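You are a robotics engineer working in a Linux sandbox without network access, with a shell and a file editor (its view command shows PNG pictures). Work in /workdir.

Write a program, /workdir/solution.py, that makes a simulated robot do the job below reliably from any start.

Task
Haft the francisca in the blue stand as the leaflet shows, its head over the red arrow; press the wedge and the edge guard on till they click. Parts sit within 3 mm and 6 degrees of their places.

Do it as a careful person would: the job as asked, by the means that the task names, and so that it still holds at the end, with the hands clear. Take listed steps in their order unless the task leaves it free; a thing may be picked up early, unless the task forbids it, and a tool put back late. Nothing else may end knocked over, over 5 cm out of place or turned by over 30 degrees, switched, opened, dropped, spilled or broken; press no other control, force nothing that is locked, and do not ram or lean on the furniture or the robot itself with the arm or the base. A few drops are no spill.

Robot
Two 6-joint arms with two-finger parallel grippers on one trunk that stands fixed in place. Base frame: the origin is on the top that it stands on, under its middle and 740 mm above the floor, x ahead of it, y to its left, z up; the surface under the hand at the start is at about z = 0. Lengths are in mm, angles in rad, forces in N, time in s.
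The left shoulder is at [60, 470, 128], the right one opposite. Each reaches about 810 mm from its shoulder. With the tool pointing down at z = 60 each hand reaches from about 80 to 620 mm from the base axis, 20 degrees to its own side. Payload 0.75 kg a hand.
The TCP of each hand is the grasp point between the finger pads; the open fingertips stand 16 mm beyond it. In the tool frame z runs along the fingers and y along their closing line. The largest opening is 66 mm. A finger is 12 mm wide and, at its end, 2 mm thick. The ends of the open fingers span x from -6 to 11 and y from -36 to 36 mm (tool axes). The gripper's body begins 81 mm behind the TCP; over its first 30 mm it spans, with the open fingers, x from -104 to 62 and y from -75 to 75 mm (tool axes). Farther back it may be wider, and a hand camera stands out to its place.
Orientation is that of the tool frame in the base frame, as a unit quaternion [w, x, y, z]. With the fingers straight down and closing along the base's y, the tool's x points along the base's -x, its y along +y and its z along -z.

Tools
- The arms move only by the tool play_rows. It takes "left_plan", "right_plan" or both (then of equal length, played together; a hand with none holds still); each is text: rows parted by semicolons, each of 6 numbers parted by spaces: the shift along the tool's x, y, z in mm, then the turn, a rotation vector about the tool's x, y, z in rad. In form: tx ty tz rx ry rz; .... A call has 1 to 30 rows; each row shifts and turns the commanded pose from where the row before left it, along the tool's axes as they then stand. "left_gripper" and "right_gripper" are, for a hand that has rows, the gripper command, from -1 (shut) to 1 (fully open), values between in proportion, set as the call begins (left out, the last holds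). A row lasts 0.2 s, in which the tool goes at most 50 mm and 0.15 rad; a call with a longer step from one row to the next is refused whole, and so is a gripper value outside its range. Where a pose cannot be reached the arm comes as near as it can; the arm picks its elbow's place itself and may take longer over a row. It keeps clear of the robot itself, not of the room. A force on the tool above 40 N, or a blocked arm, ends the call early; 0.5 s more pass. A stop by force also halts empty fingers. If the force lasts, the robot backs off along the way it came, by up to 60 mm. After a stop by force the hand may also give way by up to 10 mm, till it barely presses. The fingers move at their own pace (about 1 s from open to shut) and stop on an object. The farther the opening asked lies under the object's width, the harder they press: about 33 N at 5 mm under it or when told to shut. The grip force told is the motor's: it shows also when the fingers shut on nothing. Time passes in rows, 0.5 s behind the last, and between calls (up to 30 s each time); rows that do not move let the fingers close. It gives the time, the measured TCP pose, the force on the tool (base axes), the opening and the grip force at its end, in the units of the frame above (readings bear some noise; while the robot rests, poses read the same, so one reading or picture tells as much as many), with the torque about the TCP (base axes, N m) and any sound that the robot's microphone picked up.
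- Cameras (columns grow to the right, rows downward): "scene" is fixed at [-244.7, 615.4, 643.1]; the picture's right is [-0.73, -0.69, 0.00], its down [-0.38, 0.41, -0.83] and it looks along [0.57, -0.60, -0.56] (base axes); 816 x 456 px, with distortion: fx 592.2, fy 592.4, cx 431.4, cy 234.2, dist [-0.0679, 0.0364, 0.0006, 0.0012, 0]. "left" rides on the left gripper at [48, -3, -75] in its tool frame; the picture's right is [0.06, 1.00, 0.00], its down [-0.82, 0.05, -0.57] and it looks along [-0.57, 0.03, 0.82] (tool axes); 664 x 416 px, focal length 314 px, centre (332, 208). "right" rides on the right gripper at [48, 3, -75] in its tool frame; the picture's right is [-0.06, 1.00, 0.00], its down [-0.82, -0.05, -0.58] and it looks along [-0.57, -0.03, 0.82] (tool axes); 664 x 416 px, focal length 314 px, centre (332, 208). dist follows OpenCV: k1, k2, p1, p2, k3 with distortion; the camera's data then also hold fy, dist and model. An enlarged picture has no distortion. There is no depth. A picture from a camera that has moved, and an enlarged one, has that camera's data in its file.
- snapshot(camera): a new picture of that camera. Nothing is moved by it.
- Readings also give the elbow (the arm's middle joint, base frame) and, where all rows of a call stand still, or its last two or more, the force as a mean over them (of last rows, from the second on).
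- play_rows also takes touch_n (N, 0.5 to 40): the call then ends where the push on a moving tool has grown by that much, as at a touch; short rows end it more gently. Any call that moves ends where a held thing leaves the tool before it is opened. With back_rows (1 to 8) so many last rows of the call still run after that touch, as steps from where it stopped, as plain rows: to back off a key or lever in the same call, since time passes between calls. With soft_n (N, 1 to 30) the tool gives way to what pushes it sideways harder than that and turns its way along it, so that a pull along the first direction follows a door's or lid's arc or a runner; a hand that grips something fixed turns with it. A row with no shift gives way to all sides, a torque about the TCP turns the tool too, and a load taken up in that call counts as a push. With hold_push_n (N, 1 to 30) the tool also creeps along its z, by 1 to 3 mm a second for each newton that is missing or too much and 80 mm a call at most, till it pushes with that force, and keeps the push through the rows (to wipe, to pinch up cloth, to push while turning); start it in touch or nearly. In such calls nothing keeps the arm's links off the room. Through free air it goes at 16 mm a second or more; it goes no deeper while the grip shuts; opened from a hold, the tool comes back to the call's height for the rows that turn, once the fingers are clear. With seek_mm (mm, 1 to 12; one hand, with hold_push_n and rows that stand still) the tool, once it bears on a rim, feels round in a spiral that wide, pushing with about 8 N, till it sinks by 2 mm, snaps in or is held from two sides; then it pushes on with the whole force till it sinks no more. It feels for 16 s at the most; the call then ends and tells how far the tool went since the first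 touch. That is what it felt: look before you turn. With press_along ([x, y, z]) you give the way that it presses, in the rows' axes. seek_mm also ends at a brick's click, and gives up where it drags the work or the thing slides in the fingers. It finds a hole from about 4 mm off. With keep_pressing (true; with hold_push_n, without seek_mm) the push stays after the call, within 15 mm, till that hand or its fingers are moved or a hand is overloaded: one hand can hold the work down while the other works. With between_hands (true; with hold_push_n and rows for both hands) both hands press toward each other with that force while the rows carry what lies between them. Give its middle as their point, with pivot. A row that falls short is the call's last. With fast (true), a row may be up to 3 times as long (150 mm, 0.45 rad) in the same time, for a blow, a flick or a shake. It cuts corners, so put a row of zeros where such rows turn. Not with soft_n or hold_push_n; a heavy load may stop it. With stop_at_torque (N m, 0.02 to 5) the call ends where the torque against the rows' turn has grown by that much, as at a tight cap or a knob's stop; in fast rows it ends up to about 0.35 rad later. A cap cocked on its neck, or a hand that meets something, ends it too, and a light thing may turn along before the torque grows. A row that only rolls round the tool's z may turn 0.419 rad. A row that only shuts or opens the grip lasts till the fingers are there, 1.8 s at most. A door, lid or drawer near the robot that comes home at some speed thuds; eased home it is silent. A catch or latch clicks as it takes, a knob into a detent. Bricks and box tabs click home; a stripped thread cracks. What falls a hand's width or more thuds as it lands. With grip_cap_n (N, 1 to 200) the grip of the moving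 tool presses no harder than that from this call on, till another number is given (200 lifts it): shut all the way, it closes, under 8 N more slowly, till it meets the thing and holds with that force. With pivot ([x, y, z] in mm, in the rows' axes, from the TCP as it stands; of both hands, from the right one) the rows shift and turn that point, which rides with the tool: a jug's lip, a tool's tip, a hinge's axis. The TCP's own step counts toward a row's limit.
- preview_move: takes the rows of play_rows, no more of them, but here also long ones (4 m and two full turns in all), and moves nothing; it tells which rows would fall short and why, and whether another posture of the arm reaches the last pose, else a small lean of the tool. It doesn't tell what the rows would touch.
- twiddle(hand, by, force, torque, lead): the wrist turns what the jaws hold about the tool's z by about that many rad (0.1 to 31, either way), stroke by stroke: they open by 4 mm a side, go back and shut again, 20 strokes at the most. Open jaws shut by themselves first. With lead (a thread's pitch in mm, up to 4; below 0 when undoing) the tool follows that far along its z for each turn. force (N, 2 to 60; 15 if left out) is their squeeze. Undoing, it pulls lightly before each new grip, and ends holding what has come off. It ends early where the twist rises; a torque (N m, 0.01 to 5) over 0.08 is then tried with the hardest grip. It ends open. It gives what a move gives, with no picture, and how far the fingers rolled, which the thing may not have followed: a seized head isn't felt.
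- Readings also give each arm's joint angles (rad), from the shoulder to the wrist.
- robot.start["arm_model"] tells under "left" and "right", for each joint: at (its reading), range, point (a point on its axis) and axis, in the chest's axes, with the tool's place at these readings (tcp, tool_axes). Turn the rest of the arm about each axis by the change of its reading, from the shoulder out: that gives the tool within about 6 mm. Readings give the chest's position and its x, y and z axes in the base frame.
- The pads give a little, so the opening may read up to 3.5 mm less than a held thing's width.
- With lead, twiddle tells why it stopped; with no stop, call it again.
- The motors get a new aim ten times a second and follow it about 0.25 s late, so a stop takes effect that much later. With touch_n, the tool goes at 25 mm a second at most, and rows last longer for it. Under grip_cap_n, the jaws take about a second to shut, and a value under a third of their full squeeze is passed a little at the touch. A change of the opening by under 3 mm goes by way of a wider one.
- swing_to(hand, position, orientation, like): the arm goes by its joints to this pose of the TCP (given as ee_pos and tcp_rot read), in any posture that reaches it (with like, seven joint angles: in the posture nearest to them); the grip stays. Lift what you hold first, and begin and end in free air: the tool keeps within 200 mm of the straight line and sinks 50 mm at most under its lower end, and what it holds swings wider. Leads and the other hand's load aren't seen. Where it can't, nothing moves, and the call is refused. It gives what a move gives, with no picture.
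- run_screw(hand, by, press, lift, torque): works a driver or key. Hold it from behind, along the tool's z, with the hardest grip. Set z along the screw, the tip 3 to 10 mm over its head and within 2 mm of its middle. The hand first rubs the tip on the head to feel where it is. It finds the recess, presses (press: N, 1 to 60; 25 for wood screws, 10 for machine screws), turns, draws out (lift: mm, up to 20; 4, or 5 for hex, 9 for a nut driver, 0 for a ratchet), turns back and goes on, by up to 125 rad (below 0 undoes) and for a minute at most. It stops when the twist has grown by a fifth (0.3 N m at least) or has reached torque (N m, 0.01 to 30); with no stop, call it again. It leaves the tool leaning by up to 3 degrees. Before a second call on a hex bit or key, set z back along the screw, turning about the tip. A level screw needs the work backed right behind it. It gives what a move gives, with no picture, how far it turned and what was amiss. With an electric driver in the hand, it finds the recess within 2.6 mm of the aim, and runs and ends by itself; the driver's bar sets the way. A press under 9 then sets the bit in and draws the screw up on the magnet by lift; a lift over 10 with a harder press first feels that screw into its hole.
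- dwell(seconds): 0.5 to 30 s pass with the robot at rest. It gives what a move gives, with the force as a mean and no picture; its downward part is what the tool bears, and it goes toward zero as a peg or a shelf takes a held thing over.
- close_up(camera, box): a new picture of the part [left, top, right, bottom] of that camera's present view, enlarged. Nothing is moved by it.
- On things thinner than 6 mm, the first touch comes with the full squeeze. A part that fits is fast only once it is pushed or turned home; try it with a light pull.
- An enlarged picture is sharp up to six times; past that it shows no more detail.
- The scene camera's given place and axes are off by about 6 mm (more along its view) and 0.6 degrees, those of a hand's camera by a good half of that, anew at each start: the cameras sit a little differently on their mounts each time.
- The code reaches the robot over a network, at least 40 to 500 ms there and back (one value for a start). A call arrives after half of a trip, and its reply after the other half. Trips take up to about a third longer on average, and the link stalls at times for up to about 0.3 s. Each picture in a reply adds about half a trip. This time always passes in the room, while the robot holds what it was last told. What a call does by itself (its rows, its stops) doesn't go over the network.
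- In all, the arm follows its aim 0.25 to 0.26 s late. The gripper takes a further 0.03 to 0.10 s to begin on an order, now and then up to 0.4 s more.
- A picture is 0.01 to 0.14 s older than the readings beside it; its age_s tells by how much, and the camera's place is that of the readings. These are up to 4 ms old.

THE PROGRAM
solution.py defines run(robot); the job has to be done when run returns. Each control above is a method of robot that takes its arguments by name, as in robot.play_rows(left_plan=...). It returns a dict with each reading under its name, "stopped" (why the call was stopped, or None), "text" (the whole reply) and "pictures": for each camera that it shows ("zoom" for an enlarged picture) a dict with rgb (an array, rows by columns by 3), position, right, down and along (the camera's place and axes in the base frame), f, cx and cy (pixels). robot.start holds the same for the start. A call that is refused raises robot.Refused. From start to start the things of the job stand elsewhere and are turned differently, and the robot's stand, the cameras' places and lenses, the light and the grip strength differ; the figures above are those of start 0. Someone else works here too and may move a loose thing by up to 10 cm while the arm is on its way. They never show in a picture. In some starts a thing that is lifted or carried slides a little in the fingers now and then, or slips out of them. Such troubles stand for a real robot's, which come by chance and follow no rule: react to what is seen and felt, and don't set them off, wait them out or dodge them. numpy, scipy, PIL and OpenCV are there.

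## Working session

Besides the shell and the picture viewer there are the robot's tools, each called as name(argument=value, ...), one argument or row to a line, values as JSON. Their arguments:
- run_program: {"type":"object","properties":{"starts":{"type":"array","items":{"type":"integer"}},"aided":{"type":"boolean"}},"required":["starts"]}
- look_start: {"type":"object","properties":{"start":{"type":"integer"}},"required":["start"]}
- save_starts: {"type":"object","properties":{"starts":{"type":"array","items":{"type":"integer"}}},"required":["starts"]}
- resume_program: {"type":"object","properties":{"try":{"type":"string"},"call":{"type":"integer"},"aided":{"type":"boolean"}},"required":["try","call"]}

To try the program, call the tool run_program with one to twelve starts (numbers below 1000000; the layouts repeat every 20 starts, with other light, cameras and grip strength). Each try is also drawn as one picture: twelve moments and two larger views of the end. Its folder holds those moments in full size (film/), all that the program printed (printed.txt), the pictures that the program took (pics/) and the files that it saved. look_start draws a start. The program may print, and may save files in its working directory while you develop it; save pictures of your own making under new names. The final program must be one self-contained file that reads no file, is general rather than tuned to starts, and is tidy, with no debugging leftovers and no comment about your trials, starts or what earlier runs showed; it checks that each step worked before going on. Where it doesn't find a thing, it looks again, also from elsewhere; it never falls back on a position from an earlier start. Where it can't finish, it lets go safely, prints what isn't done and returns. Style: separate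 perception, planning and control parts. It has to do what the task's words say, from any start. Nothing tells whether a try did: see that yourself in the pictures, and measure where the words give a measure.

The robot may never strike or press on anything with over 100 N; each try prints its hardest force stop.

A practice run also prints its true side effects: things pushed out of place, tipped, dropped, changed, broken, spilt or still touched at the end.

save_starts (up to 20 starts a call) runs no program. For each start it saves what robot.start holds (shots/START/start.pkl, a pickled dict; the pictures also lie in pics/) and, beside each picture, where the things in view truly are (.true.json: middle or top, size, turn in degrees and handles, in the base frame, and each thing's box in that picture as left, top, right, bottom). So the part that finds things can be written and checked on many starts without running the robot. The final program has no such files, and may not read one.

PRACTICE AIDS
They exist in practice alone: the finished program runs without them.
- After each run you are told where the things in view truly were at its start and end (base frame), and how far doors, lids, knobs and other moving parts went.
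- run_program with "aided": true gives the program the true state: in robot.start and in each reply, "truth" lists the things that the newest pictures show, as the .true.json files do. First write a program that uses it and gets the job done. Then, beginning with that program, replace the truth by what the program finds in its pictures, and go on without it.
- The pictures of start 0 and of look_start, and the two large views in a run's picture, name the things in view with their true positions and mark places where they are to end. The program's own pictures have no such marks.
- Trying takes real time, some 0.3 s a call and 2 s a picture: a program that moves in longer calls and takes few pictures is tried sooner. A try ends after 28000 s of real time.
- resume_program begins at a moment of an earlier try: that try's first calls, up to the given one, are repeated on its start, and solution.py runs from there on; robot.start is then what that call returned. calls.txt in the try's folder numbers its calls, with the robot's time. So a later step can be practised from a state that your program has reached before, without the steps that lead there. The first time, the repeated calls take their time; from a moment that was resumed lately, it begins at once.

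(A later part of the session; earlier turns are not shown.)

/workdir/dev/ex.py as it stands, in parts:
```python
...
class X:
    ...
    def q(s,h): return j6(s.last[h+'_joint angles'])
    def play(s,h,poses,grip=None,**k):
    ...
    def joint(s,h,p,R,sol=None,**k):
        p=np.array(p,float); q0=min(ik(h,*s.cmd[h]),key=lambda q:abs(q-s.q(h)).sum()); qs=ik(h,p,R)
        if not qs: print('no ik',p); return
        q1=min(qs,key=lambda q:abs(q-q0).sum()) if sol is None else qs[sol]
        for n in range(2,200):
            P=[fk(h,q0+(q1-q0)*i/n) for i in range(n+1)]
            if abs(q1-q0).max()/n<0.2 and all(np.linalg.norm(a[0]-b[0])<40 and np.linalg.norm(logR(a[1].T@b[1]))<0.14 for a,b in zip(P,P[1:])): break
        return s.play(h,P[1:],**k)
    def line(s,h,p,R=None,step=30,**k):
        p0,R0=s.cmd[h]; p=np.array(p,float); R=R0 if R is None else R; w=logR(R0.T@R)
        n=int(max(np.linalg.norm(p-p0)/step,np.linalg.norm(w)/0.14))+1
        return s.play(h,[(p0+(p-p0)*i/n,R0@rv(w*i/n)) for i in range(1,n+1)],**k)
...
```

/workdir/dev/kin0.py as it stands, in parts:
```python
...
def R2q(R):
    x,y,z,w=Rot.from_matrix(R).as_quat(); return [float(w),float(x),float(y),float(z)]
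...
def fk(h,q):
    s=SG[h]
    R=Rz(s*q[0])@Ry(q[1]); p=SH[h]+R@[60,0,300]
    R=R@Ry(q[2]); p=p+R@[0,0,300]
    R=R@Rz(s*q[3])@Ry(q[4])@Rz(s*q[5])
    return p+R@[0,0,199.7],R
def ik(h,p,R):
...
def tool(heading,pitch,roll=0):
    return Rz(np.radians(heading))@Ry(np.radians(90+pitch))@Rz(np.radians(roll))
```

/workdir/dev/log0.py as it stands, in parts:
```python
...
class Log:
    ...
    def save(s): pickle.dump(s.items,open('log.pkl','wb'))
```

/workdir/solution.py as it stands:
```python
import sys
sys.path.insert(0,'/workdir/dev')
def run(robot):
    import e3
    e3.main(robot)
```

```bash
cd /workdir; cat dev/src/c_models.py; cat dev/src/d_fit.py
```

```text
# The fixtures' frame has its origin on the table under the socket; the arrow points along -y.
# The parts' frames have z along the haft and x along the oval's long axis, toward the edge.

def stand_mesh():
    arrow = [(0, -101.1), (17, -76.4), (5.9, -76.4), (5.9, -43), (-5.9, -43), (-5.9, -76.4), (-17, -76.4)]
    bolts = [turned_shell([(7.2, 7.2, 8), (7.2, 7.2, 12.8)], STEEL, place=pose((x, y, 0)), n=6)
             for x in (-37, 37) for y in (-102, 47)]
    socket = turned_shell([(21.3, 25.8, 8), (21.3, 25.8, 15.8), (15.7, 20.3, 15.8), (14.7, 19.2, 8.1)], BLUE, True)
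    return Mesh(box(-50, 50, -115, 60, 0, 8, BLUE), socket, prism(arrow, 8, 8.1, RED), *bolts)


def cradle_mesh():
    blocks = [box(x0, x1, y - 7.5, y + 7.5, z0, z1, WALNUT) for y in (-80, 85)
              for x0, x1, z0, z1 in ((-144, -96, 4, 13), (-144, -139.6, 13, 20.5), (-100.4, -96, 13, 20.5))]
    return Mesh(box(-144, -96, -114.5, 92, 0, 4, WALNUT), *blocks)


def haft_mesh():
    profile = [(16, 11.4, 0), (18, 13.4, 3.2), (18, 13.4, 68), (15, 10.9, 68), (15, 10.9, 235.5),
               (12.5, 8.5, 235.5), (12.5, 8.5, 306.8), (10.3, 6.3, 312)]
    return Mesh(turned_shell(profile, WOOD, n=40))


def head_mesh():
    sections = []
    for x, low, high in ((17, 2.9, 34.5), (36, 11.4, 36.3), (55, 15.3, 43.5), (75, 14.3, 55.4),
                         (96, 6.8, 69.8), (116.5, -2.2, 80.2)):
        xs = np.array([116.5, 120.1, 121.4, 120.1, 116.5]) if x > 100 else np.full(5, x)
        zs, half = np.linspace(low, high, 5), 7.9 - 0.062 * (xs - 17)
        sections.append(np.vstack([np.c_[xs, -half, zs], np.c_[xs, half, zs][::-1]]))
    eye = turned_shell([(19.7, 13.7, 0), (19.7, 13.7, 37.6), (14, 9.8, 37.6), (14, 9.8, 0)], STEEL, True)
    return Mesh(eye, box(-23, -17, -7.9, 7.9, 1.8, 36, STEEL), loft(sections, STEEL))


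def tube_mesh(a, b, inner_a, inner_b, length, paint):
    h = length / 2
    return Mesh(turned_shell([(a, b, -h), (a, b, h), (inner_a, inner_b, h), (inner_a, inner_b, -h)], paint, True, n=36))


def slab(x0, x1, y0, y1, z):
    return np.array([(x0, y0, z), (x1, y0, z), (x1, y1, z), (x0, y1, z)], float)


def finger_mesh(side, sections):
    return Mesh(loft([slab(x0, x1, side * y0, side * y1, z) for x0, x1, y0, y1, z in sections], BLACK))


FIXTURES = {
    "stand": stand_mesh(),
    "left board": Mesh(box(-70, 80, 140, 340, 0, 10, WALNUT),
                       turned_shell([(8, 11.5, 10), (8, 11.5, 24)], WALNUT, place=pose((45, 290.5, 0)), n=16)),
    "right board": Mesh(box(-90, 80, -405, -215, 0, 10, WALNUT), box(-62, -38, -275, -235, 10, 23.6, WALNUT),
                        turned_shell([(13.8, 18, 10), (13.8, 18, 34.3)], WALNUT, place=pose((35, -255, 0)), n=24)),
    "cradle": cradle_mesh(),
}
MESHES = {
    "haft": haft_mesh(),
    "ring": tube_mesh(18.7, 14.7, 16.2, 12.2, 14, BRASS),
    "grip": tube_mesh(18.5, 14.6, 16.3, 12.4, 90, LEATHER),
    "collar": tube_mesh(16.5, 12.4, 13.6, 9.4, 28, COPPER),
    "head": head_mesh(),
    "wedge": Mesh(loft([slab(-10, 10, -0.8, 0.8, 0), slab(-10, 10, -3.5, 3.5, 43)], WALNUT)),
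    "guard": Mesh(box(-49, 49, -6.6, 6.6, -14, 13.6, RED)),
}
FINGER_TIPS = [finger_mesh(s, [(-1, 8.8, 0, 1.3, 16), (-16, 19.3, 3.4, 21.7, -34)]) for s in (1, -1)]
FINGER_ROOTS = [finger_mesh(s, [(-16, 20, 2.5, 21, -30), (-22, 29, 2.5, 24, -41), (-26, 32, 2.5, 26, -49),
                                (-26, 30, 2.5, 26, -57), (-20, 23, 2.5, 26, -62), (-20, 23, 2.5, 26, -81)])
                for s in (1, -1)]
CAMERA_MOUNT = {"left": pose((47.9, -3, -75), exp_rot((-0.4900, -0.4616, 1.4591))),
                "right": pose((47.9, 3, -75), exp_rot((-0.4695, -0.4979, 1.5746)))}


# ======================================================================================
# Perception: fitting the models to the edges in pictures
# ======================================================================================

class Node:
    """A pose in a chain of poses, with a Gaussian prior in its own axes."""

    def __init__(self, t, mm=1.0, deg=1.0):
        self.t = t.copy()
        self.expect(t, mm, deg)

    def expect(self, t, mm, deg):
        self.prior = t.copy()
        self.info = np.diag(1 / np.r_[np.ones(3) * mm, np.ones(3) * deg * DEG] ** 2)


def chain_pose(chain):
    t = np.eye(4)
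    for node in chain:
        t = t @ node.t
    return t


class Body:
    """A mesh at the end of a chain of nodes."""

    def __init__(self, mesh, *chain):
        self.mesh, self.chain = mesh, list(chain)

    @property
    def t(self):
        return chain_pose(self.chain)


class View:
    """A picture without distortion, its camera's chain of nodes, and what blocks the sight."""

    def __init__(self, picture, chain, blockers=()):
        rgb = picture["rgb"]
        self.f, self.centre = float(picture["f"]), np.array([picture["cx"], picture["cy"]], float) - 0.5
        self.blind = np.zeros(rgb.shape[:2], bool)
        if "dist" in picture:
            k = np.array([[self.f, 0, self.centre[0]], [0, picture["fy"], self.centre[1]], [0, 0, 1]])
            new = k.copy()
            new[1, 1] = self.f
            rgb = cv2.undistort(rgb, k, np.array(picture["dist"], float), None, new)
        self.rgb, self.size = rgb, np.array(rgb.shape[1::-1])
        self.smooth = cv2.GaussianBlur(rgb.astype(np.float32), (0, 0), 0.8)
        self.chain, self.blockers = list(chain), list(blockers)

    @property
    def t(self):
        return chain_pose(self.chain)

    def pixels(self, local):
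        return local[..., :2] / np.maximum(local[..., 2:], 1.0) * self.f + self.centre

    def project(self, points):
        local = apply(inv(self.t), points)
        return self.pixels(local), local[..., 2]

    def rays(self, pixels):
        local = (np.asarray(pixels, float) - self.centre) / self.f
        return np.concatenate([local, np.ones_like(local[..., :1])], -1) @ self.t[:3, :3].T

    def on_level(self, pixels, z):
        d, origin = self.rays(pixels), self.t[:3, 3]
        return origin + d * ((z - origin[2]) / np.minimum(d[..., 2], -1e-3))[..., None]

    def inside(self, pixels, border=0):
        return ((pixels >= border) & (pixels <= self.size - 1 - border)).all(-1)

    def may_show(self, body):
        pixel, depth = self.project(apply(body.t, body.mesh.middle))
        if depth < body.mesh.radius * 1.2:
            return depth > -body.mesh.radius
        return bool(self.inside(pixel, -1.5 * self.f * body.mesh.radius / (depth - body.mesh.radius)))

    def facing(self, body):
        """A body's points in the camera's axes, and which of its triangles face the camera."""
        rel = inv(self.t) @ body.t
        return apply(rel, body.mesh.v), body.mesh.normal @ inv(rel)[:3, 3] > body.mesh.offset

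    def triangles(self, bodies):
        found = [np.zeros((0, 3, 3))]
        for body in bodies:
            if self.may_show(body):
                local, front = self.facing(body)
                found.append(local[body.mesh.f[front]])
        return np.vstack(found)


def hidden(points, triangles, slack=1.0):
    """Which points (camera axes) lie more than slack behind one of the triangles."""
    if not len(points) or not len(triangles):
        return np.zeros(len(points), bool)
    flat = points[:, :2] / points[:, 2:]
    depth = triangles[:, :, 2]
    corner = triangles[:, :, :2] / np.maximum(depth, 1.0)[:, :, None]
    near = (depth.max(1) > 0) & (depth.min(1) < points[:, 2].max())
    near &= (depth.min(1) < 1) | ((corner.max(1) > flat.min(0)) & (corner.min(1) < flat.max(0))).all(1)
    a, b, c = (triangles[near, i] for i in range(3))
    sides = [cross(b, a), cross(c, b), cross(a, c)]
    rays = (points / np.linalg.norm(points, axis=1, keepdims=True)).astype(np.float32)
    within = rays @ sides[0].T.astype(np.float32) >= 0
    for side in sides[1:]:
        within &= rays @ side.T.astype(np.float32) >= 0
    i, k = np.nonzero(within)
    normal = sum(sides)[k]
    reach = (normal * a[k]).sum(1) / np.maximum((normal * rays[i]).sum(1), 1e-9)
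    out = np.zeros(len(points), bool)
    out[i[reach < np.linalg.norm(points[i], axis=1) - slack]] = True
    return out


def edge_points(view, body, triangles, count):
    """Points on a body's visible edges (camera axes), their normals in the picture, their spacing."""
    mesh = body.mesh
    local, front = view.facing(body)
    fronts = front[mesh.sides].sum(1)
    edges = mesh.edges[(fronts == 1) | (fronts == 2) & mesh.sharp]
    edges = edges[(local[edges, 2] > 10).all(1)]
    a, b = local[edges[:, 0]], local[edges[:, 1]]
    pa, pb = view.pixels(a), view.pixels(b)
    keep = ((np.maximum(pa, pb) > 0) & (np.minimum(pa, pb) < view.size)).all(1)
    a, b, along = a[keep], b[keep], (pb - pa)[keep]
    length = np.linalg.norm(along, axis=1) + 1e-9
    total = np.minimum(length, view.size[0]).sum()
    if total < 10:
        return np.zeros((0, 3)), np.zeros((0, 2)), 1.0
    spacing = max(total / count, 2.5)
    ends = np.cumsum(length)
    at = np.arange(spacing / 2, ends[-1], spacing)
    k = np.searchsorted(ends, at)
    share = ((ends[k] - at) / length[k])[:, None]
    points = a[k] * share + b[k] * (1 - share)
    normals = along[k][:, ::-1] * [1, -1] / length[k, None]
    pixels = view.pixels(points)
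    seen = view.inside(pixels, 3)
    at = np.rint(pixels[seen]).astype(int)
    seen[seen] = ~view.blind[at[:, 1], at[:, 0]]
    seen[seen] = ~hidden(points[seen], triangles)
    return points[seen], normals[seen], spacing


def edge_peaks(view, pixels, normals, reach, keep=4):
    """Offsets along the normals, and strengths (0 to 1), of the picture's edges near these pixels."""
    stride = max(1.0, reach / 30)
    offsets = np.arange(-np.ceil(reach / stride) - 2, np.ceil(reach / stride) + 3) * stride
    line = pixels[:, None] + normals[:, None] * offsets[None, :, None]
    profile = 0
    for side in (-2.0, 0.0, 2.0):
        at = (line + normals[:, None, ::-1] * [side, -side]).astype(np.float32)
        profile = profile + cv2.remap(view.smooth, at, None, cv2.INTER_LINEAR, borderMode=cv2.BORDER_REPLICATE) / 3
    slope = np.linalg.norm(profile[:, 2:] - profile[:, :-2], axis=2) / 2
    slope *= 80 / (30 + profile[:, 1:-1].mean(2))
    before, mid, after = slope[:, :-2], slope[:, 1:-1], slope[:, 2:]
    power = np.where((mid >= before) & (mid > after), mid ** 2 / (mid ** 2 + 9.0), 0)
    fine = offsets[2:-2] + stride * np.clip((after - before) / (2 * (2 * mid - before - after) + 1e-6), -0.5, 0.5)
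    best = np.argsort(-power, axis=1)[:, :keep]
    return np.take_along_axis(fine, best, 1), np.take_along_axis(power, best, 1)


class Match:
    """The edges of one body in one view, with how they move with the free nodes."""

    def __init__(self, view, body, triangles, free, reach_mm, count):
        self.view, self.body = view, body
        self.points, self.normals, spacing = edge_points(view, body, triangles, count)
        self.count = len(self.points)
        if not self.count:
            return
        p, n = self.points, self.normals
        self.scale = view.f / np.median(p[:, 2])
        self.reach = float(np.clip(reach_mm * self.scale, 3, 90))
        self.offsets, self.power = edge_peaks(view, view.pixels(p), n, self.reach)
        self.noise = 0.5 + 0.06 * self.scale
        self.weight = min(1.0, spacing / 25) / (0.35 ** 2 + (0.12 * self.scale) ** 2)
        camera = view.t
        pull = np.c_[n, -(n * p[:, :2]).sum(1) / p[:, 2]] * (view.f / p[:, 2:]) @ camera[:3, :3].T
        world = apply(camera, p)
        self.jac = np.zeros((self.count, 6 * len(free)))
        for sign, chain in ((1, body.chain), (-1, view.chain)):
            frame = np.eye(4)
            for node in chain:
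                frame = frame @ node.t
                if node in free:
                    k, g = 6 * free.index(node), pull @ frame[:3, :3]
                    self.jac[:, k:k + 6] += sign * np.c_[g, cross(apply(inv(frame), world), g)]

    def assign(self, change, width):
        """Each point's wanted offset and how sure that is, for a tolerance from 1 (wide) to 0 (tight)."""
        sigma = self.noise * (max(self.reach / 2, self.noise) / self.noise) ** width
        miss = (self.offsets - (self.jac @ change)[:, None]) / sigma
        like = self.power * np.exp(-0.5 * miss ** 2)
        total = like.sum(1)
        self.support = like.max(1)
        return (like * self.offsets).sum(1) / (total + 1e-9), total / (total + 0.25) * (self.noise / sigma) ** 0.7


class Fit:
    """Moves the free nodes so that the bodies' edges fall on the edges in the views."""

    def __init__(self, views, bodies, free, reaches=(6, 3, 1.2), others=(), count=260):
        self.free = free = list(free)
        for reach in reaches:
            self.matches = []
            for view in views:
                triangles = view.triangles(dict.fromkeys([*bodies, *others, *view.blockers]))
                found = [Match(view, b, triangles, free, reach, count) for b in bodies if view.may_show(b)]
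                self.matches += [m for m in found if m.count]
            prior = np.zeros((6 * len(free),) * 2)
            for k, node in enumerate(free):
                prior[6 * k:6 * k + 6, 6 * k:6 * k + 6] = node.info
            home = np.concatenate([gap(node.t, node.prior) for node in free] + [[]])
            change = np.zeros(len(home))
            for width in (1, 0.85, 0.7, 0.55, 0.4, 0.25, 0.1, 0, 0):
                self.info, pull = prior.copy(), prior @ home
                for m in self.matches:
                    want, sure = m.assign(change, width)
                    weighted = m.jac.T * (sure * m.weight)
                    self.info += weighted @ m.jac
                    pull = pull + weighted @ want
                change = np.linalg.solve(self.info, pull)
            for k, node in enumerate(free):
                node.t = step(node.t, change[6 * k:6 * k + 6])

    def support(self, body=None, view=None):
        """The share of the expected edges that the pictures bear out."""
        parts = [m.support for m in self.matches if body in (None, m.body) and view in (None, m.view)]
        return float(np.concatenate(parts).mean()) if parts else 0.0

    def seen(self, body=None, view=None):
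        return sum(m.count for m in self.matches if body in (None, m.body) and view in (None, m.view))

    def covariance(self, node):
        k = 6 * self.free.index(node)
        return np.linalg.inv(self.info)[k:k + 6, k:k + 6]


def edge_maps(view, shrink):
    """How strong the picture's edges are in each of eight directions, at a reduced size."""
    small = cv2.resize(view.smooth, None, fx=1 / shrink, fy=1 / shrink, interpolation=cv2.INTER_AREA)
    gx, gy = (cv2.Sobel(small, cv2.CV_32F, *d) / 8 for d in ((1, 0), (0, 1)))
    gain = (80 / (30 + small.mean(2))) ** 2
    xx, xy, yy = ((a * b).sum(2) * gain for a, b in ((gx, gx), (gx, gy), (gy, gy)))
    maps = []
    for a in np.arange(8) * np.pi / 8:
        across = np.cos(a) ** 2 * xx + np.sin(2 * a) * xy + np.sin(a) ** 2 * yy
        strength = np.maximum(across - 3 * (xx + yy - across), 0)
        strength = cv2.dilate((strength / (strength + 12)).astype(np.float32), np.ones((2, 2)))
        maps.append(cv2.GaussianBlur(strength, (0, 0), 0.8))
    return np.array(maps)


def best_shift(view, bodies, span, rolls=(0.0,), others=(), shrink=2.0):
    """The shift (pixels) and roll of the picture that lay the bodies' edges best on its edges."""
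    triangles = view.triangles(dict.fromkeys([*bodies, *others, *view.blockers]))
    blind, view.blind = view.blind, np.zeros_like(view.blind)
    found = [edge_points(view, b, triangles, 200) for b in bodies if view.may_show(b)]
    view.blind = blind
    if sum(len(f[0]) for f in found) < 20:
        return np.zeros(2), 0.0, 0.0
    pixels = view.pixels(np.vstack([f[0] for f in found])) - view.centre
    normals = np.vstack([f[1] for f in found])
    n = int(np.ceil(span / shrink))
    maps = edge_maps(view, shrink)
    maps[:, cv2.resize(blind.astype(np.uint8), maps.shape[:0:-1], interpolation=cv2.INTER_NEAREST) > 0] = 0.2
    maps = np.pad(maps, ((0, 0), (2 * n, 2 * n), (2 * n, 2 * n)), constant_values=0.2)
    grid = np.arange(-n, n + 1)
    doubt = 0.04 * (grid[:, None] ** 2 + grid ** 2) / n ** 2
    best = (np.zeros(2), 0.0, -1.0)
    for roll in rolls:
        at = np.rint((pixels @ rot_z(roll)[:2, :2].T + view.centre + 0.5) / shrink - 0.5).astype(int) + n
        at = np.clip(at, 0, np.array(maps.shape[:0:-1]) - 2 * n - 1)
        bins = np.rint((np.arctan2(normals[:, 1], normals[:, 0]) + roll) * 8 / np.pi).astype(int) % 8
        score = sum(maps[k, v:v + 2 * n + 1, u:u + 2 * n + 1] for k, (u, v) in zip(bins, at)) / len(at) - doubt
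        v, u = np.unravel_index(score.argmax(), score.shape)
        if score[v, u] > best[2]:
            best = (np.array([u - n, v - n]) * shrink, roll, float(score[v, u]))
    return best
```

```bash
cd /workdir; cat dev/lib.py dev/t7.py dev/ex.py dev/log0.py dev/mk.sh dev/t2.py; cat shots/0/pics/000_scene.true.json | head -80
```

```text
"""dev loader: executes the source parts in one namespace"""
import glob,os,json,pickle,sys
_d=os.path.dirname(os.path.abspath(__file__))
for _f in sorted(glob.glob(_d+'/src/*.py')):
    exec(compile(open(_f).read(),_f,'exec'),globals())
np.set_printoptions(suppress=True,precision=2,linewidth=200)
def loadpic(f):
    c=json.load(open(f.replace('.png','.json'))); c={k:np.array(v) if isinstance(v,list) else v for k,v in c.items()}
    c['rgb']=cv2.imread(f)[:,:,::-1].copy(); return c
def campose(c):
    u,_,vt=np.linalg.svd(np.c_[c['right'],c['down'],c['along']]); return pose(c['position'],u@vt)
def overlay(view,bodies,others=(),up=1,gamma=0.7,count=900):
    im=(255*(view.rgb/255.)**gamma).astype(np.uint8)
    im=cv2.resize(im,None,fx=up,fy=up,interpolation=cv2.INTER_CUBIC)
    tri=view.triangles(dict.fromkeys([*bodies,*others,*view.blockers]))
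    for b in bodies:
        if not view.may_show(b): continue
        p,n,_=edge_points(view,b,tri,count)
        for u,v in (view.pixels(p)+.5)*up-.5: im[int(round(v)),int(round(u))]=(0,255,0) 
    return im
def sheet(ims,cols=2,name='a',scale=1):
    if scale!=1: ims=[cv2.resize(i,None,fx=scale,fy=scale,interpolation=cv2.INTER_AREA) for i in ims]
    h=max(i.shape[0] for i in ims); w=max(i.shape[1] for i in ims)
    W=np.zeros((h*((len(ims)+cols-1)//cols),w*cols,3),np.uint8)
    for k,i in enumerate(ims): W[h*(k//cols):h*(k//cols)+i.shape[0],w*(k%cols):w*(k%cols)+i.shape[1]]=i
    cv2.imwrite(f'/workdir/pics/{name}.png',W[:,:,::-1])
def truth(s):
    return json.load(open(f'/workdir/shots/{s%20}/pics/000_scene.true.json'))['things']
from lib import *
from kin0 import q2R,j6
from t2 import aim
def toolpose(d,h): return pose(d[h+'_ee_pos'],q2R(d[h+'_tcp_rot']))
def fingers(w,*ch):
    ns=[Node(pose((0,s*w/2,0))) for s in(1,-1)]
    return [Body(m,*ch,n) for m,n in zip(FINGER_TIPS,ns)],[Body(m,*ch,n) for m,n in zip(FINGER_ROOTS,ns)]
def mount(pic,h):
    n=Node(CAMERA_MOUNT[h],3,.3); v=View(pic,[n]); tips,v.blockers=fingers(66)
    sh,_,sc=best_shift(v,tips,30); n.t=step(n.t,np.r_[-sh/v.f*80,0,0,0,0]); F=Fit([v],tips,[n],(4,2,1)); return n
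def collect(run,s):
    L=pickle.load(open(f'../runs/{run}/log.pkl','rb')); N=Node(pose(np.array(truth(s)[0]['centre'])+[120,26,-25])); B=[Body(m,N) for m in FIXTURES.values()]
    oth=[Body(MESHES['haft'],N,Node(pose((-120,130,25),rot_x(np.pi/2)@rot_z(.21)))),Body(MESHES['head'],N,Node(pose((35,-255,34.5),rot_z(-np.pi/2))))]
    mt={h:mount(loadpic(f'../runs/{run}/pics/000_{h}.png'),h) for h in HANDS}
    fs={h:sorted(glob.glob(f'../runs/{run}/pics/*_{h}.png')) for h in HANDS}; D=[]; last=L[0][2]
    for n,k,r in L:
        if 'left_ee_pos' in r: last=r
        for h in HANDS:
            if h in r['pictures']:
                c=loadpic(fs[h].pop(0)); T=toolpose(last,h); hn=Node(T,10,4); v=View(c,[hn,mt[h]]); a,b=fingers(last[h+'_gripper_width'],hn); v.blockers=a+b
                aim(v,hn,B); F=Fit([v],B+oth,[hn],(10,5,2.5,1.5)); sd=np.sqrt(np.diag(F.covariance(hn)))
                D.append(dict(h=h,q=j6(last[h+'_joint angles']),read=T,true=hn.t,sup=F.support(),cov=F.covariance(hn),force=last[h+'_force'],moment=last[h+'_moment'],cam=campose(c)))
    return D
if __name__=='__main__':
    D=collect('004_start17',17); pickle.dump(D,open('d17.pkl','wb'))
    for d in D:
        e=np.r_[d['true'][:3,3]-d['read'][:3,3],log_rot(d['true'][:3,:3]@d['read'][:3,:3].T)]
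        print(d['h'][0],round(d['sup'],2),e[:3].round(1),(e[3:]/DEG).round(1),'dq',(np.linalg.solve(jacobian(d['h'],d['q']),e)/DEG).round(1),'q',(d['q']/DEG).round())
from kin0 import *
from log0 import Log
np.set_printoptions(suppress=True,linewidth=200)
class X:
    def __init__(s,robot):
        s.verbose=False; s.r=Log(robot); s.last=robot.start
        s.cmd={h:(np.array(robot.start[h+'_ee_pos']),q2R(robot.start[h+'_tcp_rot'])) for h in SH}
    def q(s,h): return j6(s.last[h+'_joint angles'])
    def play(s,h,poses,grip=None,**k):
        r=None
        for i in range(0,len(poses),30):
            rows=[]; p0,R0=s.cmd[h]
            for p,R in poses[i:i+30]:
                rows.append(' '.join('%.5f'%v for v in np.r_[R0.T@(p-p0),logR(R0.T@R)])); p0,R0=p,R
            a={h+'_plan':';'.join(rows)}
            if grip is not None: a[h+'_gripper']=grip
            r=s.r.play_rows(**a,**k); s.cmd[h]=(p0,R0); s.last=r
            if r['stopped']: break
        p,R=s.cmd[h]
        ex=[l for l in r['text'].split('\n') if not l.split(':')[0].endswith(('ee_pos','tcp_rot','force','moment','width','angles','elbow','position','axes','z of','clock'))]
        if s.verbose or r["stopped"] or ex: print(h,np.round(p),'->',np.round(np.array(r[h+'_ee_pos'])-p,1),np.round(np.degrees(logR(q2R(r[h+'_tcp_rot'])@R.T)),1),r['stopped'],r['clock'],r[h+'_force'],r[h+'_gripper_width'],ex)
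        return r
    def joint(s,h,p,R,sol=None,**k):
        p=np.array(p,float); q0=min(ik(h,*s.cmd[h]),key=lambda q:abs(q-s.q(h)).sum()); qs=ik(h,p,R)
        if not qs: print('no ik',p); return
        q1=min(qs,key=lambda q:abs(q-q0).sum()) if sol is None else qs[sol]
        for n in range(2,200):
            P=[fk(h,q0+(q1-q0)*i/n) for i in range(n+1)]
            if abs(q1-q0).max()/n<0.2 and all(np.linalg.norm(a[0]-b[0])<40 and np.linalg.norm(logR(a[1].T@b[1]))<0.14 for a,b in zip(P,P[1:])): break
        return s.play(h,P[1:],**k)
    def line(s,h,p,R=None,step=30,**k):
        p0,R0=s.cmd[h]; p=np.array(p,float); R=R0 if R is None else R; w=logR(R0.T@R)
        n=int(max(np.linalg.norm(p-p0)/step,np.linalg.norm(w)/0.14))+1
        return s.play(h,[(p0+(p-p0)*i/n,R0@rv(w*i/n)) for i in range(1,n+1)],**k)
    def snap(s,c): return s.r.snapshot(camera=c)['pictures'][c]
    def zoom(s,cam,c,p,size):
        u,v,z=proj(c,p); H,W=c['rgb'].shape[:2]; w=min(max(size*c['f']/z,W/6),W)/2; hh=w*H/W
        u=np.clip(u,w,W-w); v=np.clip(v,hh,H-hh)
        return s.r.close_up(camera=cam,box=[int(u-w),int(v-hh),int(u+w),int(v+hh)])['pictures']['zoom']
def proj(c,p):
    d=np.array(p,float)-c['position']; z=d@c['along']; return c['cx']+c['f']*d@c['right']/z, c['cy']+c['f']*d@c['down']/z, z
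def look(target,R,d,ang=21):
    a=np.radians(ang); return np.array(target,float)-R@(np.array([48,0,-75.])+d*np.array([-np.sin(a),0,np.cos(a)]))
import pickle
class Log:
    def __init__(s,robot):
        s.r=robot; s.start=robot.start; s.Refused=robot.Refused; s.items=[('start',{},s.strip(robot.start))]
    def strip(s,d):
        d=dict(d); d['pictures']={c:{k:v for k,v in p.items() if k!='rgb'} for c,p in d.get('pictures',{}).items()}; return d
    def __getattr__(s,n):
        def f(**k):
            r=getattr(s.r,n)(**k); s.items.append((n,k,s.strip(r))); return r
        return f
    def save(s): pickle.dump(s.items,open('log.pkl','wb'))
#!/bin/bash
cat > /workdir/solution.py <<EOT
import sys
sys.path.insert(0,'/workdir/dev')
def run(robot):
    import $1
    $1.main(robot)
EOT
from shape import *
import t1
def aim(view,node,bodies,deg=7):
    for d in (deg,2):
        sh,roll,sc=best_shift(view,bodies,view.f*d*DEG*1.1,np.arange(-d,d+.1,1.5 if d>2 else 1)*DEG*(deg>2),shrink=max(2,view.f/400))
        w=view.t[:3,:3]@np.array([sh[1]/view.f,-sh[0]/view.f,-roll])
        node.t=turned(node.t,w,view.t[:3,3])
    return sc
def darkmask(v):
    m=(v.smooth.max(2)<48).astype(np.uint8); m=cv2.morphologyEx(m,cv2.MORPH_OPEN,np.ones((9,9)))
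    return cv2.dilate(m,np.ones((7,7)))>0
if __name__=='__main__':
    P=dict(t1.P); P.update(rx0=-85,lx0=-70,lx1=80)
    N=Node(pose((300,75,0))); M=t1.build(P); B={k:Body(m,N) for k,m in M.items()}
    V=[];nodes=[]
    for f in sorted(glob.glob('../runs/004_start17/pics/*.png')):
        c=loadpic(f); sc='scene' in f
        if sc and '000' in f: continue
        n=Node(campose(c),6 if sc else 12,.6 if sc else 4); v=View(c,[n]); v.name=f[-14:]
        if not sc: v.blind=darkmask(v)
        s=aim(v,n,list(B.values()),2 if sc else 7); F=Fit([v],list(B.values()),[n],(10,5,2.5))
        print(v.name,round(s,2),round(F.support(),2),round(F.support(B['stand']),2),gap(n.prior,n.t)[:3],gap(n.prior,n.t)[3:]/DEG)
        if F.support(B['stand'])>.4: V.append(v); nodes.append(n)
    names=[n for n in P if n not in('px',)]
    shapefit(V,[(k,b,V) for k,b in B.items()],nodes,P,names,t1.build,(8,5,3,2,1.5,1))
    sheet([overlay(v,list(B.values())) for v in V[5::9][:4]])
    pickle.dump((P,{v.name:v.t for v in V}),open('t2.pkl','wb'))
{"time_s": 0.0, "things": [{"name": "short hickory haft", "centre": [195.0, -46.0, 25.0], "size": [36.0, 27.0, 312.0], "yaw": 0.0, "tilt": 90, "foot_top_z": [9.0, 42.0], "box": [444, 233, 570, 330]}, {"name": "brass grip ring", "centre": [507.0, -17.0, 7.0], "size": [38.0, 30.0, 14.0], "yaw": -117.0, "tilt": 0, "foot_top_z": [0.0, 14.0], "box": [366, 214, 386, 228]}, {"name": "leather grip", "centre": [171.0, 244.0, 18.0], "size": [38.0, 30.0, 90.0], "yaw": 95.0, "tilt": 90, "foot_top_z": [-5.0, 41.0], "box": [367, 356, 431, 411]}, {"name": "brass grip ring", "centre": [422.0, 296.0, 7.0], "size": [38.0, 30.0, 14.0], "yaw": 140.0, "tilt": 0, "foot_top_z": [0.0, 14.0], "box": [253, 309, 274, 331]}, {"name": "copper collar", "centre": [270.0, -18.0, 22.0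], "size": [34.0, 25.0, 28.0], "yaw": 14.0, "tilt": 0, "foot_top_z": [8.0, 36.0], "box": [459, 255, 479, 277]}, {"name": "blunt francisca head", "centre": [350.0, -324.0, 73.0], "size": [82.0, 28.0, 145.0], "yaw": 91.0, "tilt": 91, "foot_top_z": [31.0, 116.0], "box": [511, 137, 559, 194]}, {"name": "walnut wedge", "centre": [264.0, -275.0, 32.0], "size": [20.0, 7.0, 43.0], "yaw": -90.0, "tilt": 1, "foot_top_z": [10.0, 53.0], "box": [552, 194, 562, 212]}, {"name": "red leather edge guard", "centre": [249.0, -484.0, 14.0], "size": [98.0, 15.0, 28.0], "yaw": -28.0, "tilt": 0, "foot_top_z": [0.0, 28.0], "box": [599, 164, 631, 196]}, {"name": "leaflet", "centre": [564.0, 240.0, 133.0], "size": [420.0, 193.0, 265.0], "yaw": -90.0, "tilt": 0, "foot_top_z": [0.0, 265.0], "box": [61, 86, 372, 360]}]}
```

View /workdir/start0/pics/000_scene.png

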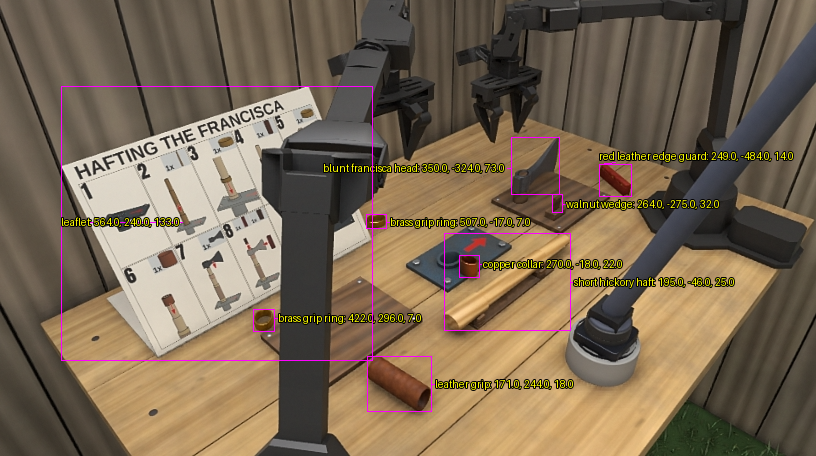

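```bash
cd /workdir; ls pics runs/*/ ; ls runs/004_start17/pics | grep png | tr '\n' ' '; ls runs/005_start19/pics | grep png | tr '\n' ' '; ls runs/003_start2/pics | grep png| tr '\n' ' '; cat dev/kin0.py dev/e3.py; python3 - <<'E'
import json
for s in range(20):
    T=json.load(open(f'/workdir/shots/{s}/pics/000_scene.true.json'))['things']
    h=[t for t in T if 'haft' in t['name']][0]['centre']; sx,sy=h[0]+120,h[1]+26
    print(s,(sx,sy),' | '.join(f"{t['name'].split()[-1][:4]} {int(t['centre'][0])},{int(t['centre'][1])},{int(t['centre'][2])} y{int(t['yaw'])} t{int(t['tilt'])}" for t in T if t['name'].split()[-1] not in('haft','head','wedge')))
E
```

```text
pics:
a.png
b.png
sc0.png
sc12.png
sc16.png
sc4.png
sc8.png

runs/002_start17/:
calls.txt
film
film.png
pics
printed.txt
solution.py

runs/003_start19/:
calls.txt
film
film.png
log.pkl
pics
printed.txt
solution.py

runs/003_start2/:
calls.txt
film
film.png
log.pkl
pics
printed.txt
solution.py

runs/004_start17/:
calls.txt
film
film.png
log.pkl
pics
printed.txt
solution.py

runs/005_start19/:
calls.txt
film
film.png
log.pkl
pics
printed.txt
solution.py
000_left.png 000_right.png 000_scene.png 004_scene.png 006_left.png 008_left.png 011_left.png 013_left.png 016_left.png 018_left.png 021_left.png 023_left.png 026_left.png 028_left.png 030_left.png 033_left.png 035_left.png 037_left.png 040_left.png 042_left.png 045_left.png 047_left.png 049_left.png 052_left.png 054_left.png 056_left.png 060_right.png 063_right.png 065_right.png 068_right.png 070_right.png 073_right.png 075_right.png 078_right.png 080_right.png 083_right.png 085_right.png 087_right.png 090_right.png 092_right.png 094_right.png 097_right.png 099_right.png 102_right.png 104_right.png 107_right.png 111_right.png 113_right.png 000_left.png 000_right.png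 000_scene.png 005_right.png 006_zoom.png 010_right.png 011_zoom.png 015_right.png 016_zoom.png 018_right.png 019_zoom.png 022_right.png 023_zoom.png 025_right.png 026_zoom.png 031_right.png 032_zoom.png 037_left.png 038_zoom.png 041_left.png 042_zoom.png 043_zoom.png 000_left.png 000_right.png 000_scene.png 003_scene.png 004_zoom.png 005_zoom.png 006_zoom.png 007_zoom.png 008_zoom.png 009_zoom.png 010_zoom.png 011_zoom.png 012_zoom.png 013_zoom.png 014_zoom.png import numpy as np
from scipy.spatial.transform import Rotation as Rot
def rv(v): return Rot.from_rotvec(np.asarray(v,float)).as_matrix()
def logR(R): return Rot.from_matrix(R).as_rotvec()
def q2R(q): return Rot.from_quat([q[1],q[2],q[3],q[0]]).as_matrix()
def R2q(R):
    x,y,z,w=Rot.from_matrix(R).as_quat(); return [float(w),float(x),float(y),float(z)]
def Rx(a): c,s=np.cos(a),np.sin(a); return np.array([[1,0,0],[0,c,-s],[0,s,c]])
def Ry(a): c,s=np.cos(a),np.sin(a); return np.array([[c,0,s],[0,1,0],[-s,0,c]])
def Rz(a): c,s=np.cos(a),np.sin(a); return np.array([[c,-s,0],[s,c,0],[0,0,1]])
SH={'left':np.array([60,470,128.]),'right':np.array([60,-470,128.])}
SG={'left':-1,'right':1}
LO=np.array([-3.054,-1.815,0.035,-3.054,-1.832,-3.054]);HI=np.array([3.054,1.221,3.106,3.054,2.199,3.054])
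def fk(h,q):
    s=SG[h]
    R=Rz(s*q[0])@Ry(q[1]); p=SH[h]+R@[60,0,300]
    R=R@Ry(q[2]); p=p+R@[0,0,300]
    R=R@Rz(s*q[3])@Ry(q[4])@Rz(s*q[5])
    return p+R@[0,0,199.7],R
def ik(h,p,R):
    s=SG[h]; w=p-R[:,2]*199.7-SH[h]
    hd=np.arctan2(w[1],w[0]); r=np.hypot(w[0],w[1]); d=np.hypot(r,w[2]); a=np.hypot(60,300); b=300
    c=(d*d-a*a-b*b)/(2*a*b)
    if abs(c)>1: return []
    e=np.arccos(c); a0=np.arctan2(60,300)
    q1=np.arctan2(r,w[2])-np.arctan2(b*np.sin(e),a+b*np.cos(e))-a0; q2=e+a0
    M=(Rz(hd)@Ry(q1+q2)).T@R
    out=[]
    for f in (1,-1):
        q4=f*np.arccos(np.clip(M[2,2],-1,1)); q3=np.arctan2(f*M[1,2],f*M[0,2]); q5=np.arctan2(f*M[2,1],-f*M[2,0])
        q=np.array([s*hd,q1,q2,s*q3,q4,s*q5])
        if (q>=LO).all() and (q<=HI).all(): out.append(q)
    return out
def j6(j): return np.array([j[0],j[1],j[3],j[4],j[5],j[6]])
def j7(q): return [float(x) for x in (q[0],q[1],0,q[2],q[3],q[4],q[5])]
def tool(heading,pitch,roll=0):
    return Rz(np.radians(heading))@Ry(np.radians(90+pitch))@Rz(np.radians(roll))
from ex import *
def main(robot):
    x=X(robot)
    try: go(x,robot)
    finally: x.r.save()
def view(x,h,t,R,d,size,ang=21,sol=0):
    p=look(t,R,d,ang)
    if x.joint(h,p,R,sol=sol) is None: return
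    c=x.snap(h); x.zoom(h,c,t,size)
def go(x,robot):
    T={t['name']:np.array(t['centre']) for t in robot.start['truth']}
    hx,hy,_=T['short hickory haft']; S=np.array([hx+105,hy+46,8.])
    x.joint('left',[200,400,280],tool(-30,80)); x.joint('right',[250,-300,280],tool(20,80))
    g=T['red leather edge guard']; hd=T['blunt francisca head']; w=T['walnut wedge']
    view(x,'right',g,tool(23,110),200,170)
    x.line('right',x.cmd['right'][0]+[0,0,120])
    view(x,'right',[hx,hy-156,25],tool(90,48),170,80,28)
    x.line('right',x.cmd['right'][0]+[0,0,120])
    view(x,'right',[hx,hy-130,25],tool(60,111),180,130)
    view(x,'right',hd+[0,0,20],tool(0,111),240,220)
    view(x,'right',S,tool(60,100),200,120)
    view(x,'right',w,tool(0,90),230,120)
    view(x,'right',hd,tool(0,60),260,220)
    # gripper pictures
    x.joint('right',[250,-200,280],tool(20,80))
    x.joint('right',[300,-150,250],tool(90,35),sol=0)
    x.joint('left',[300,150,200],tool(0,90),sol=0)
    c=x.snap('right'); x.zoom('right',c,[300,150,280],400)
    x.line('left',[300,150,200],grip=0)
    x.line('left',[300,150,200],grip=-1); x.line('left',[300,150,200],grip=-1)
    x.snap('left'); x.zoom('right',c,[300,150,240],200)
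    x.joint('left',[300,150,200],tool(-90,90),sol=0,grip=0)
    x.snap('left'); x.zoom('right',c,[300,150,280],400); x.zoom('right',c,[300,150,240],200)
0 (315.0, -20.0) ring 507,-17,7 y-117 t0 | grip 171,244,18 y95 t90 | ring 422,296,7 y140 t0 | coll 270,-18,22 y14 t0 | guar 249,-484,14 y-28 t0 | leaf 564,240,133 y-90 t0
1 (365.0, 30.0) ring 486,27,7 y13 t0 | grip 311,241,55 y-40 t0 | ring 473,345,7 y144 t0 | coll 417,129,14 y43 t0 | guar 442,-46,19 y-24 t6 | leaf 614,290,133 y-90 t0
2 (315.0, 80.0) ring 213,253,7 y121 t0 | grip 319,168,19 y-33 t84 | ring 254,89,12 y-11 t17 | coll 267,36,22 y34 t0 | guar 147,-265,14 y86 t0 | leaf 517,294,133 y-93 t0
3 (265.0, -20.0) ring 404,-132,7 y-31 t0 | grip 355,-48,45 y3 t0 | ring 123,197,7 y158 t0 | coll 58,182,14 y43 t0 | guar 97,-302,14 y-6 t0 | leaf 469,259,133 y-87 t0
4 (265.0, 30.0) ring 367,-36,7 y-82 t0 | grip 448,18,45 y-118 t0 | ring 353,249,14 y-84 t31 | coll 356,-93,14 y52 t0 | guar 240,-391,22 y68 t9 | leaf 490,281,133 y-90 t0
5 (365.0, 30.0) ring 220,201,7 y168 t0 | grip 518,18,45 y-123 t0 | ring 462,155,7 y-82 t0 | coll 366,436,14 y147 t0 | guar 233,-374,14 y90 t0 | leaf 595,277,133 y-90 t0
6 (315.0, -20.0) ring 322,-76,15 y121 t0 | grip 428,16,15 y99 t90 | ring 268,78,7 y1 t0 | coll 63,89,14 y4 t0 | guar 483,-117,14 y-74 t0 | leaf 545,307,133 y-95 t0
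7 (215.0, -20.0) ring 88,324,7 y-33 t0 | grip 63,252,45 y-164 t0 | ring 213,202,17 y115 t0 | coll 238,-89,22 y146 t0 | guar 204,-207,14 y6 t0 | leaf 410,190,133 y-97 t0
8 (215.0, -20.0) ring 323,224,7 y153 t0 | grip 318,12,45 y-129 t0 | ring 87,236,7 y-142 t0 | coll 155,358,14 y-13 t0 | guar 338,-93,14 y105 t0 | leaf 464,240,133 y-90 t0
9 (265.0, 30.0) ring 368,162,7 y30 t0 | grip 37,220,45 y-42 t0 | ring 263,-36,15 y12 t0 | coll 205,140,14 y179 t0 | guar 156,-341,21 y-127 t11 | leaf 514,290,133 y-90 t0
10 (215.0, -20.0) ring 167,85,7 y-40 t0 | grip 187,313,55 y-174 t0 | ring 229,177,17 y-141 t0 | coll 228,55,18 y-80 t16 | guar 196,-126,22 y-127 t0 | leaf 407,303,133 y-80 t0
11 (315.0, 80.0) ring 382,276,17 y21 t0 | grip 229,102,36 y83 t58 | ring 481,66,7 y80 t0 | coll 399,-66,14 y162 t0 | guar 89,1,14 y-106 t0 | leaf 564,340,133 y-90 t0
12 (265.0, 30.0) ring 334,117,7 y-2 t0 | grip 381,242,37 y81 t56 | ring 55,97,7 y-20 t0 | coll 158,209,14 y59 t0 | guar 377,-67,14 y-100 t0 | leaf 496,347,133 y-89 t0
13 (315.0, -20.0) ring 330,-128,15 y-112 t0 | grip 429,65,15 y-164 t90 | ring 261,112,14 y-63 t25 | coll 278,399,14 y101 t0 | guar 135,-229,14 y106 t0 | leaf 541,230,133 y-86 t0
14 (365.0, -20.0) ring 191,198,7 y-63 t0 | grip 474,0,45 y-58 t0 | ring 358,381,7 y-45 t0 | coll 494,-95,14 y24 t0 | guar 374,-192,14 y174 t0 | leaf 597,252,133 y-88 t0
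15 (265.0, 80.0) ring 12,293,7 y109 t0 | grip 307,72,53 y50 t0 | ring 316,174,7 y97 t0 | coll 204,95,19 y-142 t22 | guar 420,-78,14 y-65 t0 | leaf 481,216,133 y-86 t0
16 (215.0, -20.0) ring 318,-5,7 y105 t0 | grip 196,389,15 y174 t90 | ring 172,64,7 y58 t0 | coll 136,-117,12 y-88 t90 | guar 397,-88,14 y-66 t0 | leaf 430,292,133 y-81 t0
17 (315.0, 80.0) ring 85,136,7 y163 t0 | grip 471,25,45 y-91 t0 | ring 310,297,17 y-62 t0 | coll 83,245,14 y-19 t0 | guar 157,-257,14 y134 t0 | leaf 542,405,133 y-91 t0
18 (315.0, 30.0) ring 332,358,17 y-122 t0 | grip 339,140,24 y13 t82 | ring 84,237,7 y-70 t0 | coll 374,176,24 y-147 t0 | guar 338,-455,14 y177 t0 | leaf 554,250,133 y-90 t0
19 (365.0, 80.0) ring 529,-10,7 y50 t0 | grip 322,231,55 y-155 t0 | ring 139,289,7 y-80 t0 | coll 187,113,14 y95 t0 | guar 246,-295,8 y113 t90 | leaf 546,380,133 y-92 t0
```

```bash
cd /workdir/dev; cat > e4.py <<'E'
from ex import *
import pickle
def main(robot):
    x=X(robot)
    try: go(x,robot)
    finally: x.r.save()
def go(x,robot):
    D=[]
    def setq(h,q,n=1,**k):
        r=x.play(h,[fk(h,q)]*n,**k); D.append((h,q.copy(),x.q(h),np.array(r[h+'_force']),np.array(r[h+'_moment']))); return r
    x.joint('right',[250,-300,280],tool(20,80))
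    for h,p,R in (('left',[300,100,290],tool(-70,35)),('right',[300,-200,200],tool(50,90))):
        x.joint(h,p,R,sol=0); q0=min(ik(h,*x.cmd[h]),key=lambda q:abs(q-x.q(h)).sum())
        sg=np.array([1,1,-1,1,1,1])
        for a in list(np.arange(0,2.01,.2))+list(np.arange(1.8,-2.01,-.2))+list(np.arange(-1.8,0.01,.2)):
            setq(h,q0+np.radians(a)*sg)
        for i in range(2): setq(h,q0,10)
    pickle.dump(D,open('D.pkl','wb'))
    h='right'; x.verbose=True
    x.joint(h,[450,-300,60],tool(30,90),grip=-1)
    print(x.r.preview_move(right_plan='0 0 10 0 0 0')['text'])
    print(x.r.preview_move(right_plan='0 0 0 0 0 0;0 -1000 0 0 0 0')['text'])
    r=x.line(h,[450,-300,-10],touch_n=5); print(r['text'])
    def rel(t,**k):
        r=x.r.play_rows(right_plan=t,**k); x.last=r; print(t[:30],k,r['right_ee_pos'],r['right_force'],r['stopped'],r['clock']); return r
    rel('0 0 0 0 0 0'); rel('0 0 -30 0 0 0'); rel('0 0 -30 0 0 0')
    r=x.r.swing_to(hand=h,position=[450,-300,60],orientation=R2q(tool(30,90)),like=x.last['right_joint angles']); print('swing',r['right_ee_pos'],r['clock'])
    rel('0 0 30 0 0 0'); rel('0 0 -30 0 0 0')
    r=x.r.swing_to(hand=h,position=[450,-300,60],orientation=R2q(tool(30,90)),like=x.last['right_joint angles']); print('swing',r['right_ee_pos'],r['clock'])
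    rel('0 0 35 0 0 0')
    for i in range(14): rel('0 0 3 0 0 0')
    rel('0 0 -40 0 0 0');rel('0 0 -30 0 0 0')
    r=x.r.swing_to(hand=h,position=[450,-300,30],orientation=R2q(tool(30,90)),like=x.last['right_joint angles']); print('swing',r['right_ee_pos'],r['clock'])
    r=rel(';'.join(['0 0 0 0 0 0']*15),hold_push_n=15); print(r['text'][-400:])
    rel('0 0 0 0 0 0'); rel('0 0 -30 0 0 0'); rel('0 0 -30 0 0 0')
E
./mk.sh e4
```

```text
(no output)
```

run_program(
  starts=[17],
  aided=true,
)

```text
start 17: the program ran to its end; ended at 123 s after 122 calls; force stops 1, the hardest at 44 N; side effects: none; picture: runs/006_start17/film.png
truly, at the start (base frame, mm): short hickory haft middle [195.0, 54.0, 25.0], turned 0.0 degrees; brass grip ring middle [85.0, 136.0, 7.0], turned 163.0 degrees; leather grip middle [471.0, 25.0, 45.0], turned -91.0 degrees; brass grip ring middle [310.0, 297.0, 17.0], turned -62.0 degrees; copper collar middle [83.0, 245.0, 14.0], turned -19.0 degrees; blunt francisca head middle [350.0, -224.0, 73.0], turned 91.0 degrees; walnut wedge middle [265.0, -175.0, 32.0], turned -90.0 degrees; red leather edge guard middle [157.0, -257.0, 14.0], turned 134.0 degrees; leaflet middle [542.0, 405.0, 133.0], turned -91.0 degrees
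truly, at the end (base frame, mm): short hickory haft middle [195.0, 54.0, 25.0], turned 0.0 degrees; brass grip ring middle [85.0, 136.0, 7.0], turned 163.0 degrees; brass grip ring middle [310.0, 297.0, 17.0], turned -62.0 degrees; copper collar middle [83.0, 245.0, 14.0], turned -19.0 degrees; blunt francisca head middle [350.0, -224.0, 73.0], turned 91.0 degrees; walnut wedge middle [265.0, -175.0, 32.0], turned -90.0 degrees; red leather edge guard middle [157.0, -257.0, 14.0], turned 134.0 degrees; leaflet middle [542.0, 405.0, 133.0], turned -91.0 degrees
; the commanded pose now lies on the row's line, as far along as the tool got
0 0 0 0 0 0 {} [450.2, -296.7, 16.8] [-1.2, 0.1, 0.2] None 95.4
0 0 -30 0 0 0 {} [446.1, -298.8, 38.4] [-0.4, 0.9, -4.4] None 96.3
0 0 -30 0 0 0 {} [445.5, -298.7, 68.9] [0.5, 0.1, -4.5] None 97.1
swing [448.5, -300.1, 56.9] 98.0
0 0 30 0 0 0 {} [447.9, -300.4, 27.9] [1.3, 0.5, 3.2] None 98.9
0 0 -30 0 0 0 {} [444.9, -301.8, 42.5] [-0.3, 0.5, -4.9] None 99.8
swing [444.9, -301.8, 45.4] 100.7
0 0 35 0 0 0 {} [448.1, -300.1, 23.5] [1.0, 2.2, 2.9] None 101.6
0 0 3 0 0 0 {} [448.7, -300.0, 20.2] [1.8, -0.4, 3.8] None 102.4
0 0 3 0 0 0 {} [449.0, -299.9, 16.9] [1.2, -0.4, 3.6] None 103.3
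0 0 3 0 0 0 {} [448.9, -299.9, 16.6] [2.0, 0.6, 11.3] None 104.2
0 0 3 0 0 0 {} [448.9, -299.9, 16.6] [-0.1, -0.6, 14.7] None 105.0
0 0 3 0 0 0 {} [448.9, -299.9, 16.5] [-3.1, -0.9, 18.7] None 105.9
0 0 3 0 0 0 {} [448.8, -299.9, 16.4] [-4.7, -2.5, 23.1] None 106.7
0 0 3 0 0 0 {} [449.0, -299.9, 16.4] [-6.2, -2.5, 26.8] None 107.6
0 0 3 0 0 0 {} [449.0, -299.8, 16.3] [-8.4, -4.5, 33.4] None 108.5
0 0 3 0 0 0 {} [449.2, -300.8, 16.8] [-5.3, -3.4, -0.1] stopped in row 1 (right hand): the force on the tool passed its limit at 44 N (the readings are from after the stop); the commanded pose is now the measured one 109.7
0 0 3 0 0 0 {} [449.5, -299.8, 16.8] [-1.0, 0.6, 4.7] None 110.5
0 0 3 0 0 0 {} [449.5, -299.8, 16.7] [-0.4, -0.1, 9.3] None 111.4
0 0 3 0 0 0 {} [449.5, -299.8, 16.6] [-1.2, 0.0, 14.6] None 112.2
0 0 3 0 0 0 {} [449.5, -299.8, 16.6] [-4.3, -1.1, 18.6] None 113.1
0 0 3 0 0 0 {} [449.4, -299.8, 16.5] [-6.3, -2.7, 22.7] None 114.0
0 0 -40 0 0 0 {} [445.7, -301.8, 32.0] [-0.5, 0.2, -4.3] None 114.8
0 0 -30 0 0 0 {} [445.5, -302.0, 61.1] [-0.4, -0.2, -4.1] None 115.7
swing [449.0, -301.3, 27.5] 116.7
0 0 0 0 0 0;0 0 0 0 0 0;0 0 0  {'hold_push_n': 15} [448.6, -301.2, 16.3] [-3.5, -2.4, 17.8] None 120.3
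5]
right_moment: [-0.17, 0.3, 0.16]
right_gripper_width: 0.1
right_grasp_force: 0.0
right_joint angles: [0.41, 0.408, 0.0, 1.74, -0.002, 1.0, -0.117]
right_elbow: [218.7, -400.8, 380.1]
right joints allow a turn about the tool's z of: [3.142, -2.793]
chest position: [-0.0, 0.0, 127.9]
chest axes: [[1.0, 0.0, 0.0003], [0.0, 1.0, -0.0002], [-0.0003, 0.0002, 1.0]]
stops so far: 1, the hardest at 44 N
0 0 0 0 0 0 {} [448.6, -301.2, 16.3] [-4.0, -1.1, 18.7] None 121.2
0 0 -30 0 0 0 {} [443.2, -303.7, 24.8] [-0.7, -0.7, -4.6] None 122.0
0 0 -30 0 0 0 {} [444.1, -303.6, 55.4] [0.3, 0.1, -4.1] None 122.9
```

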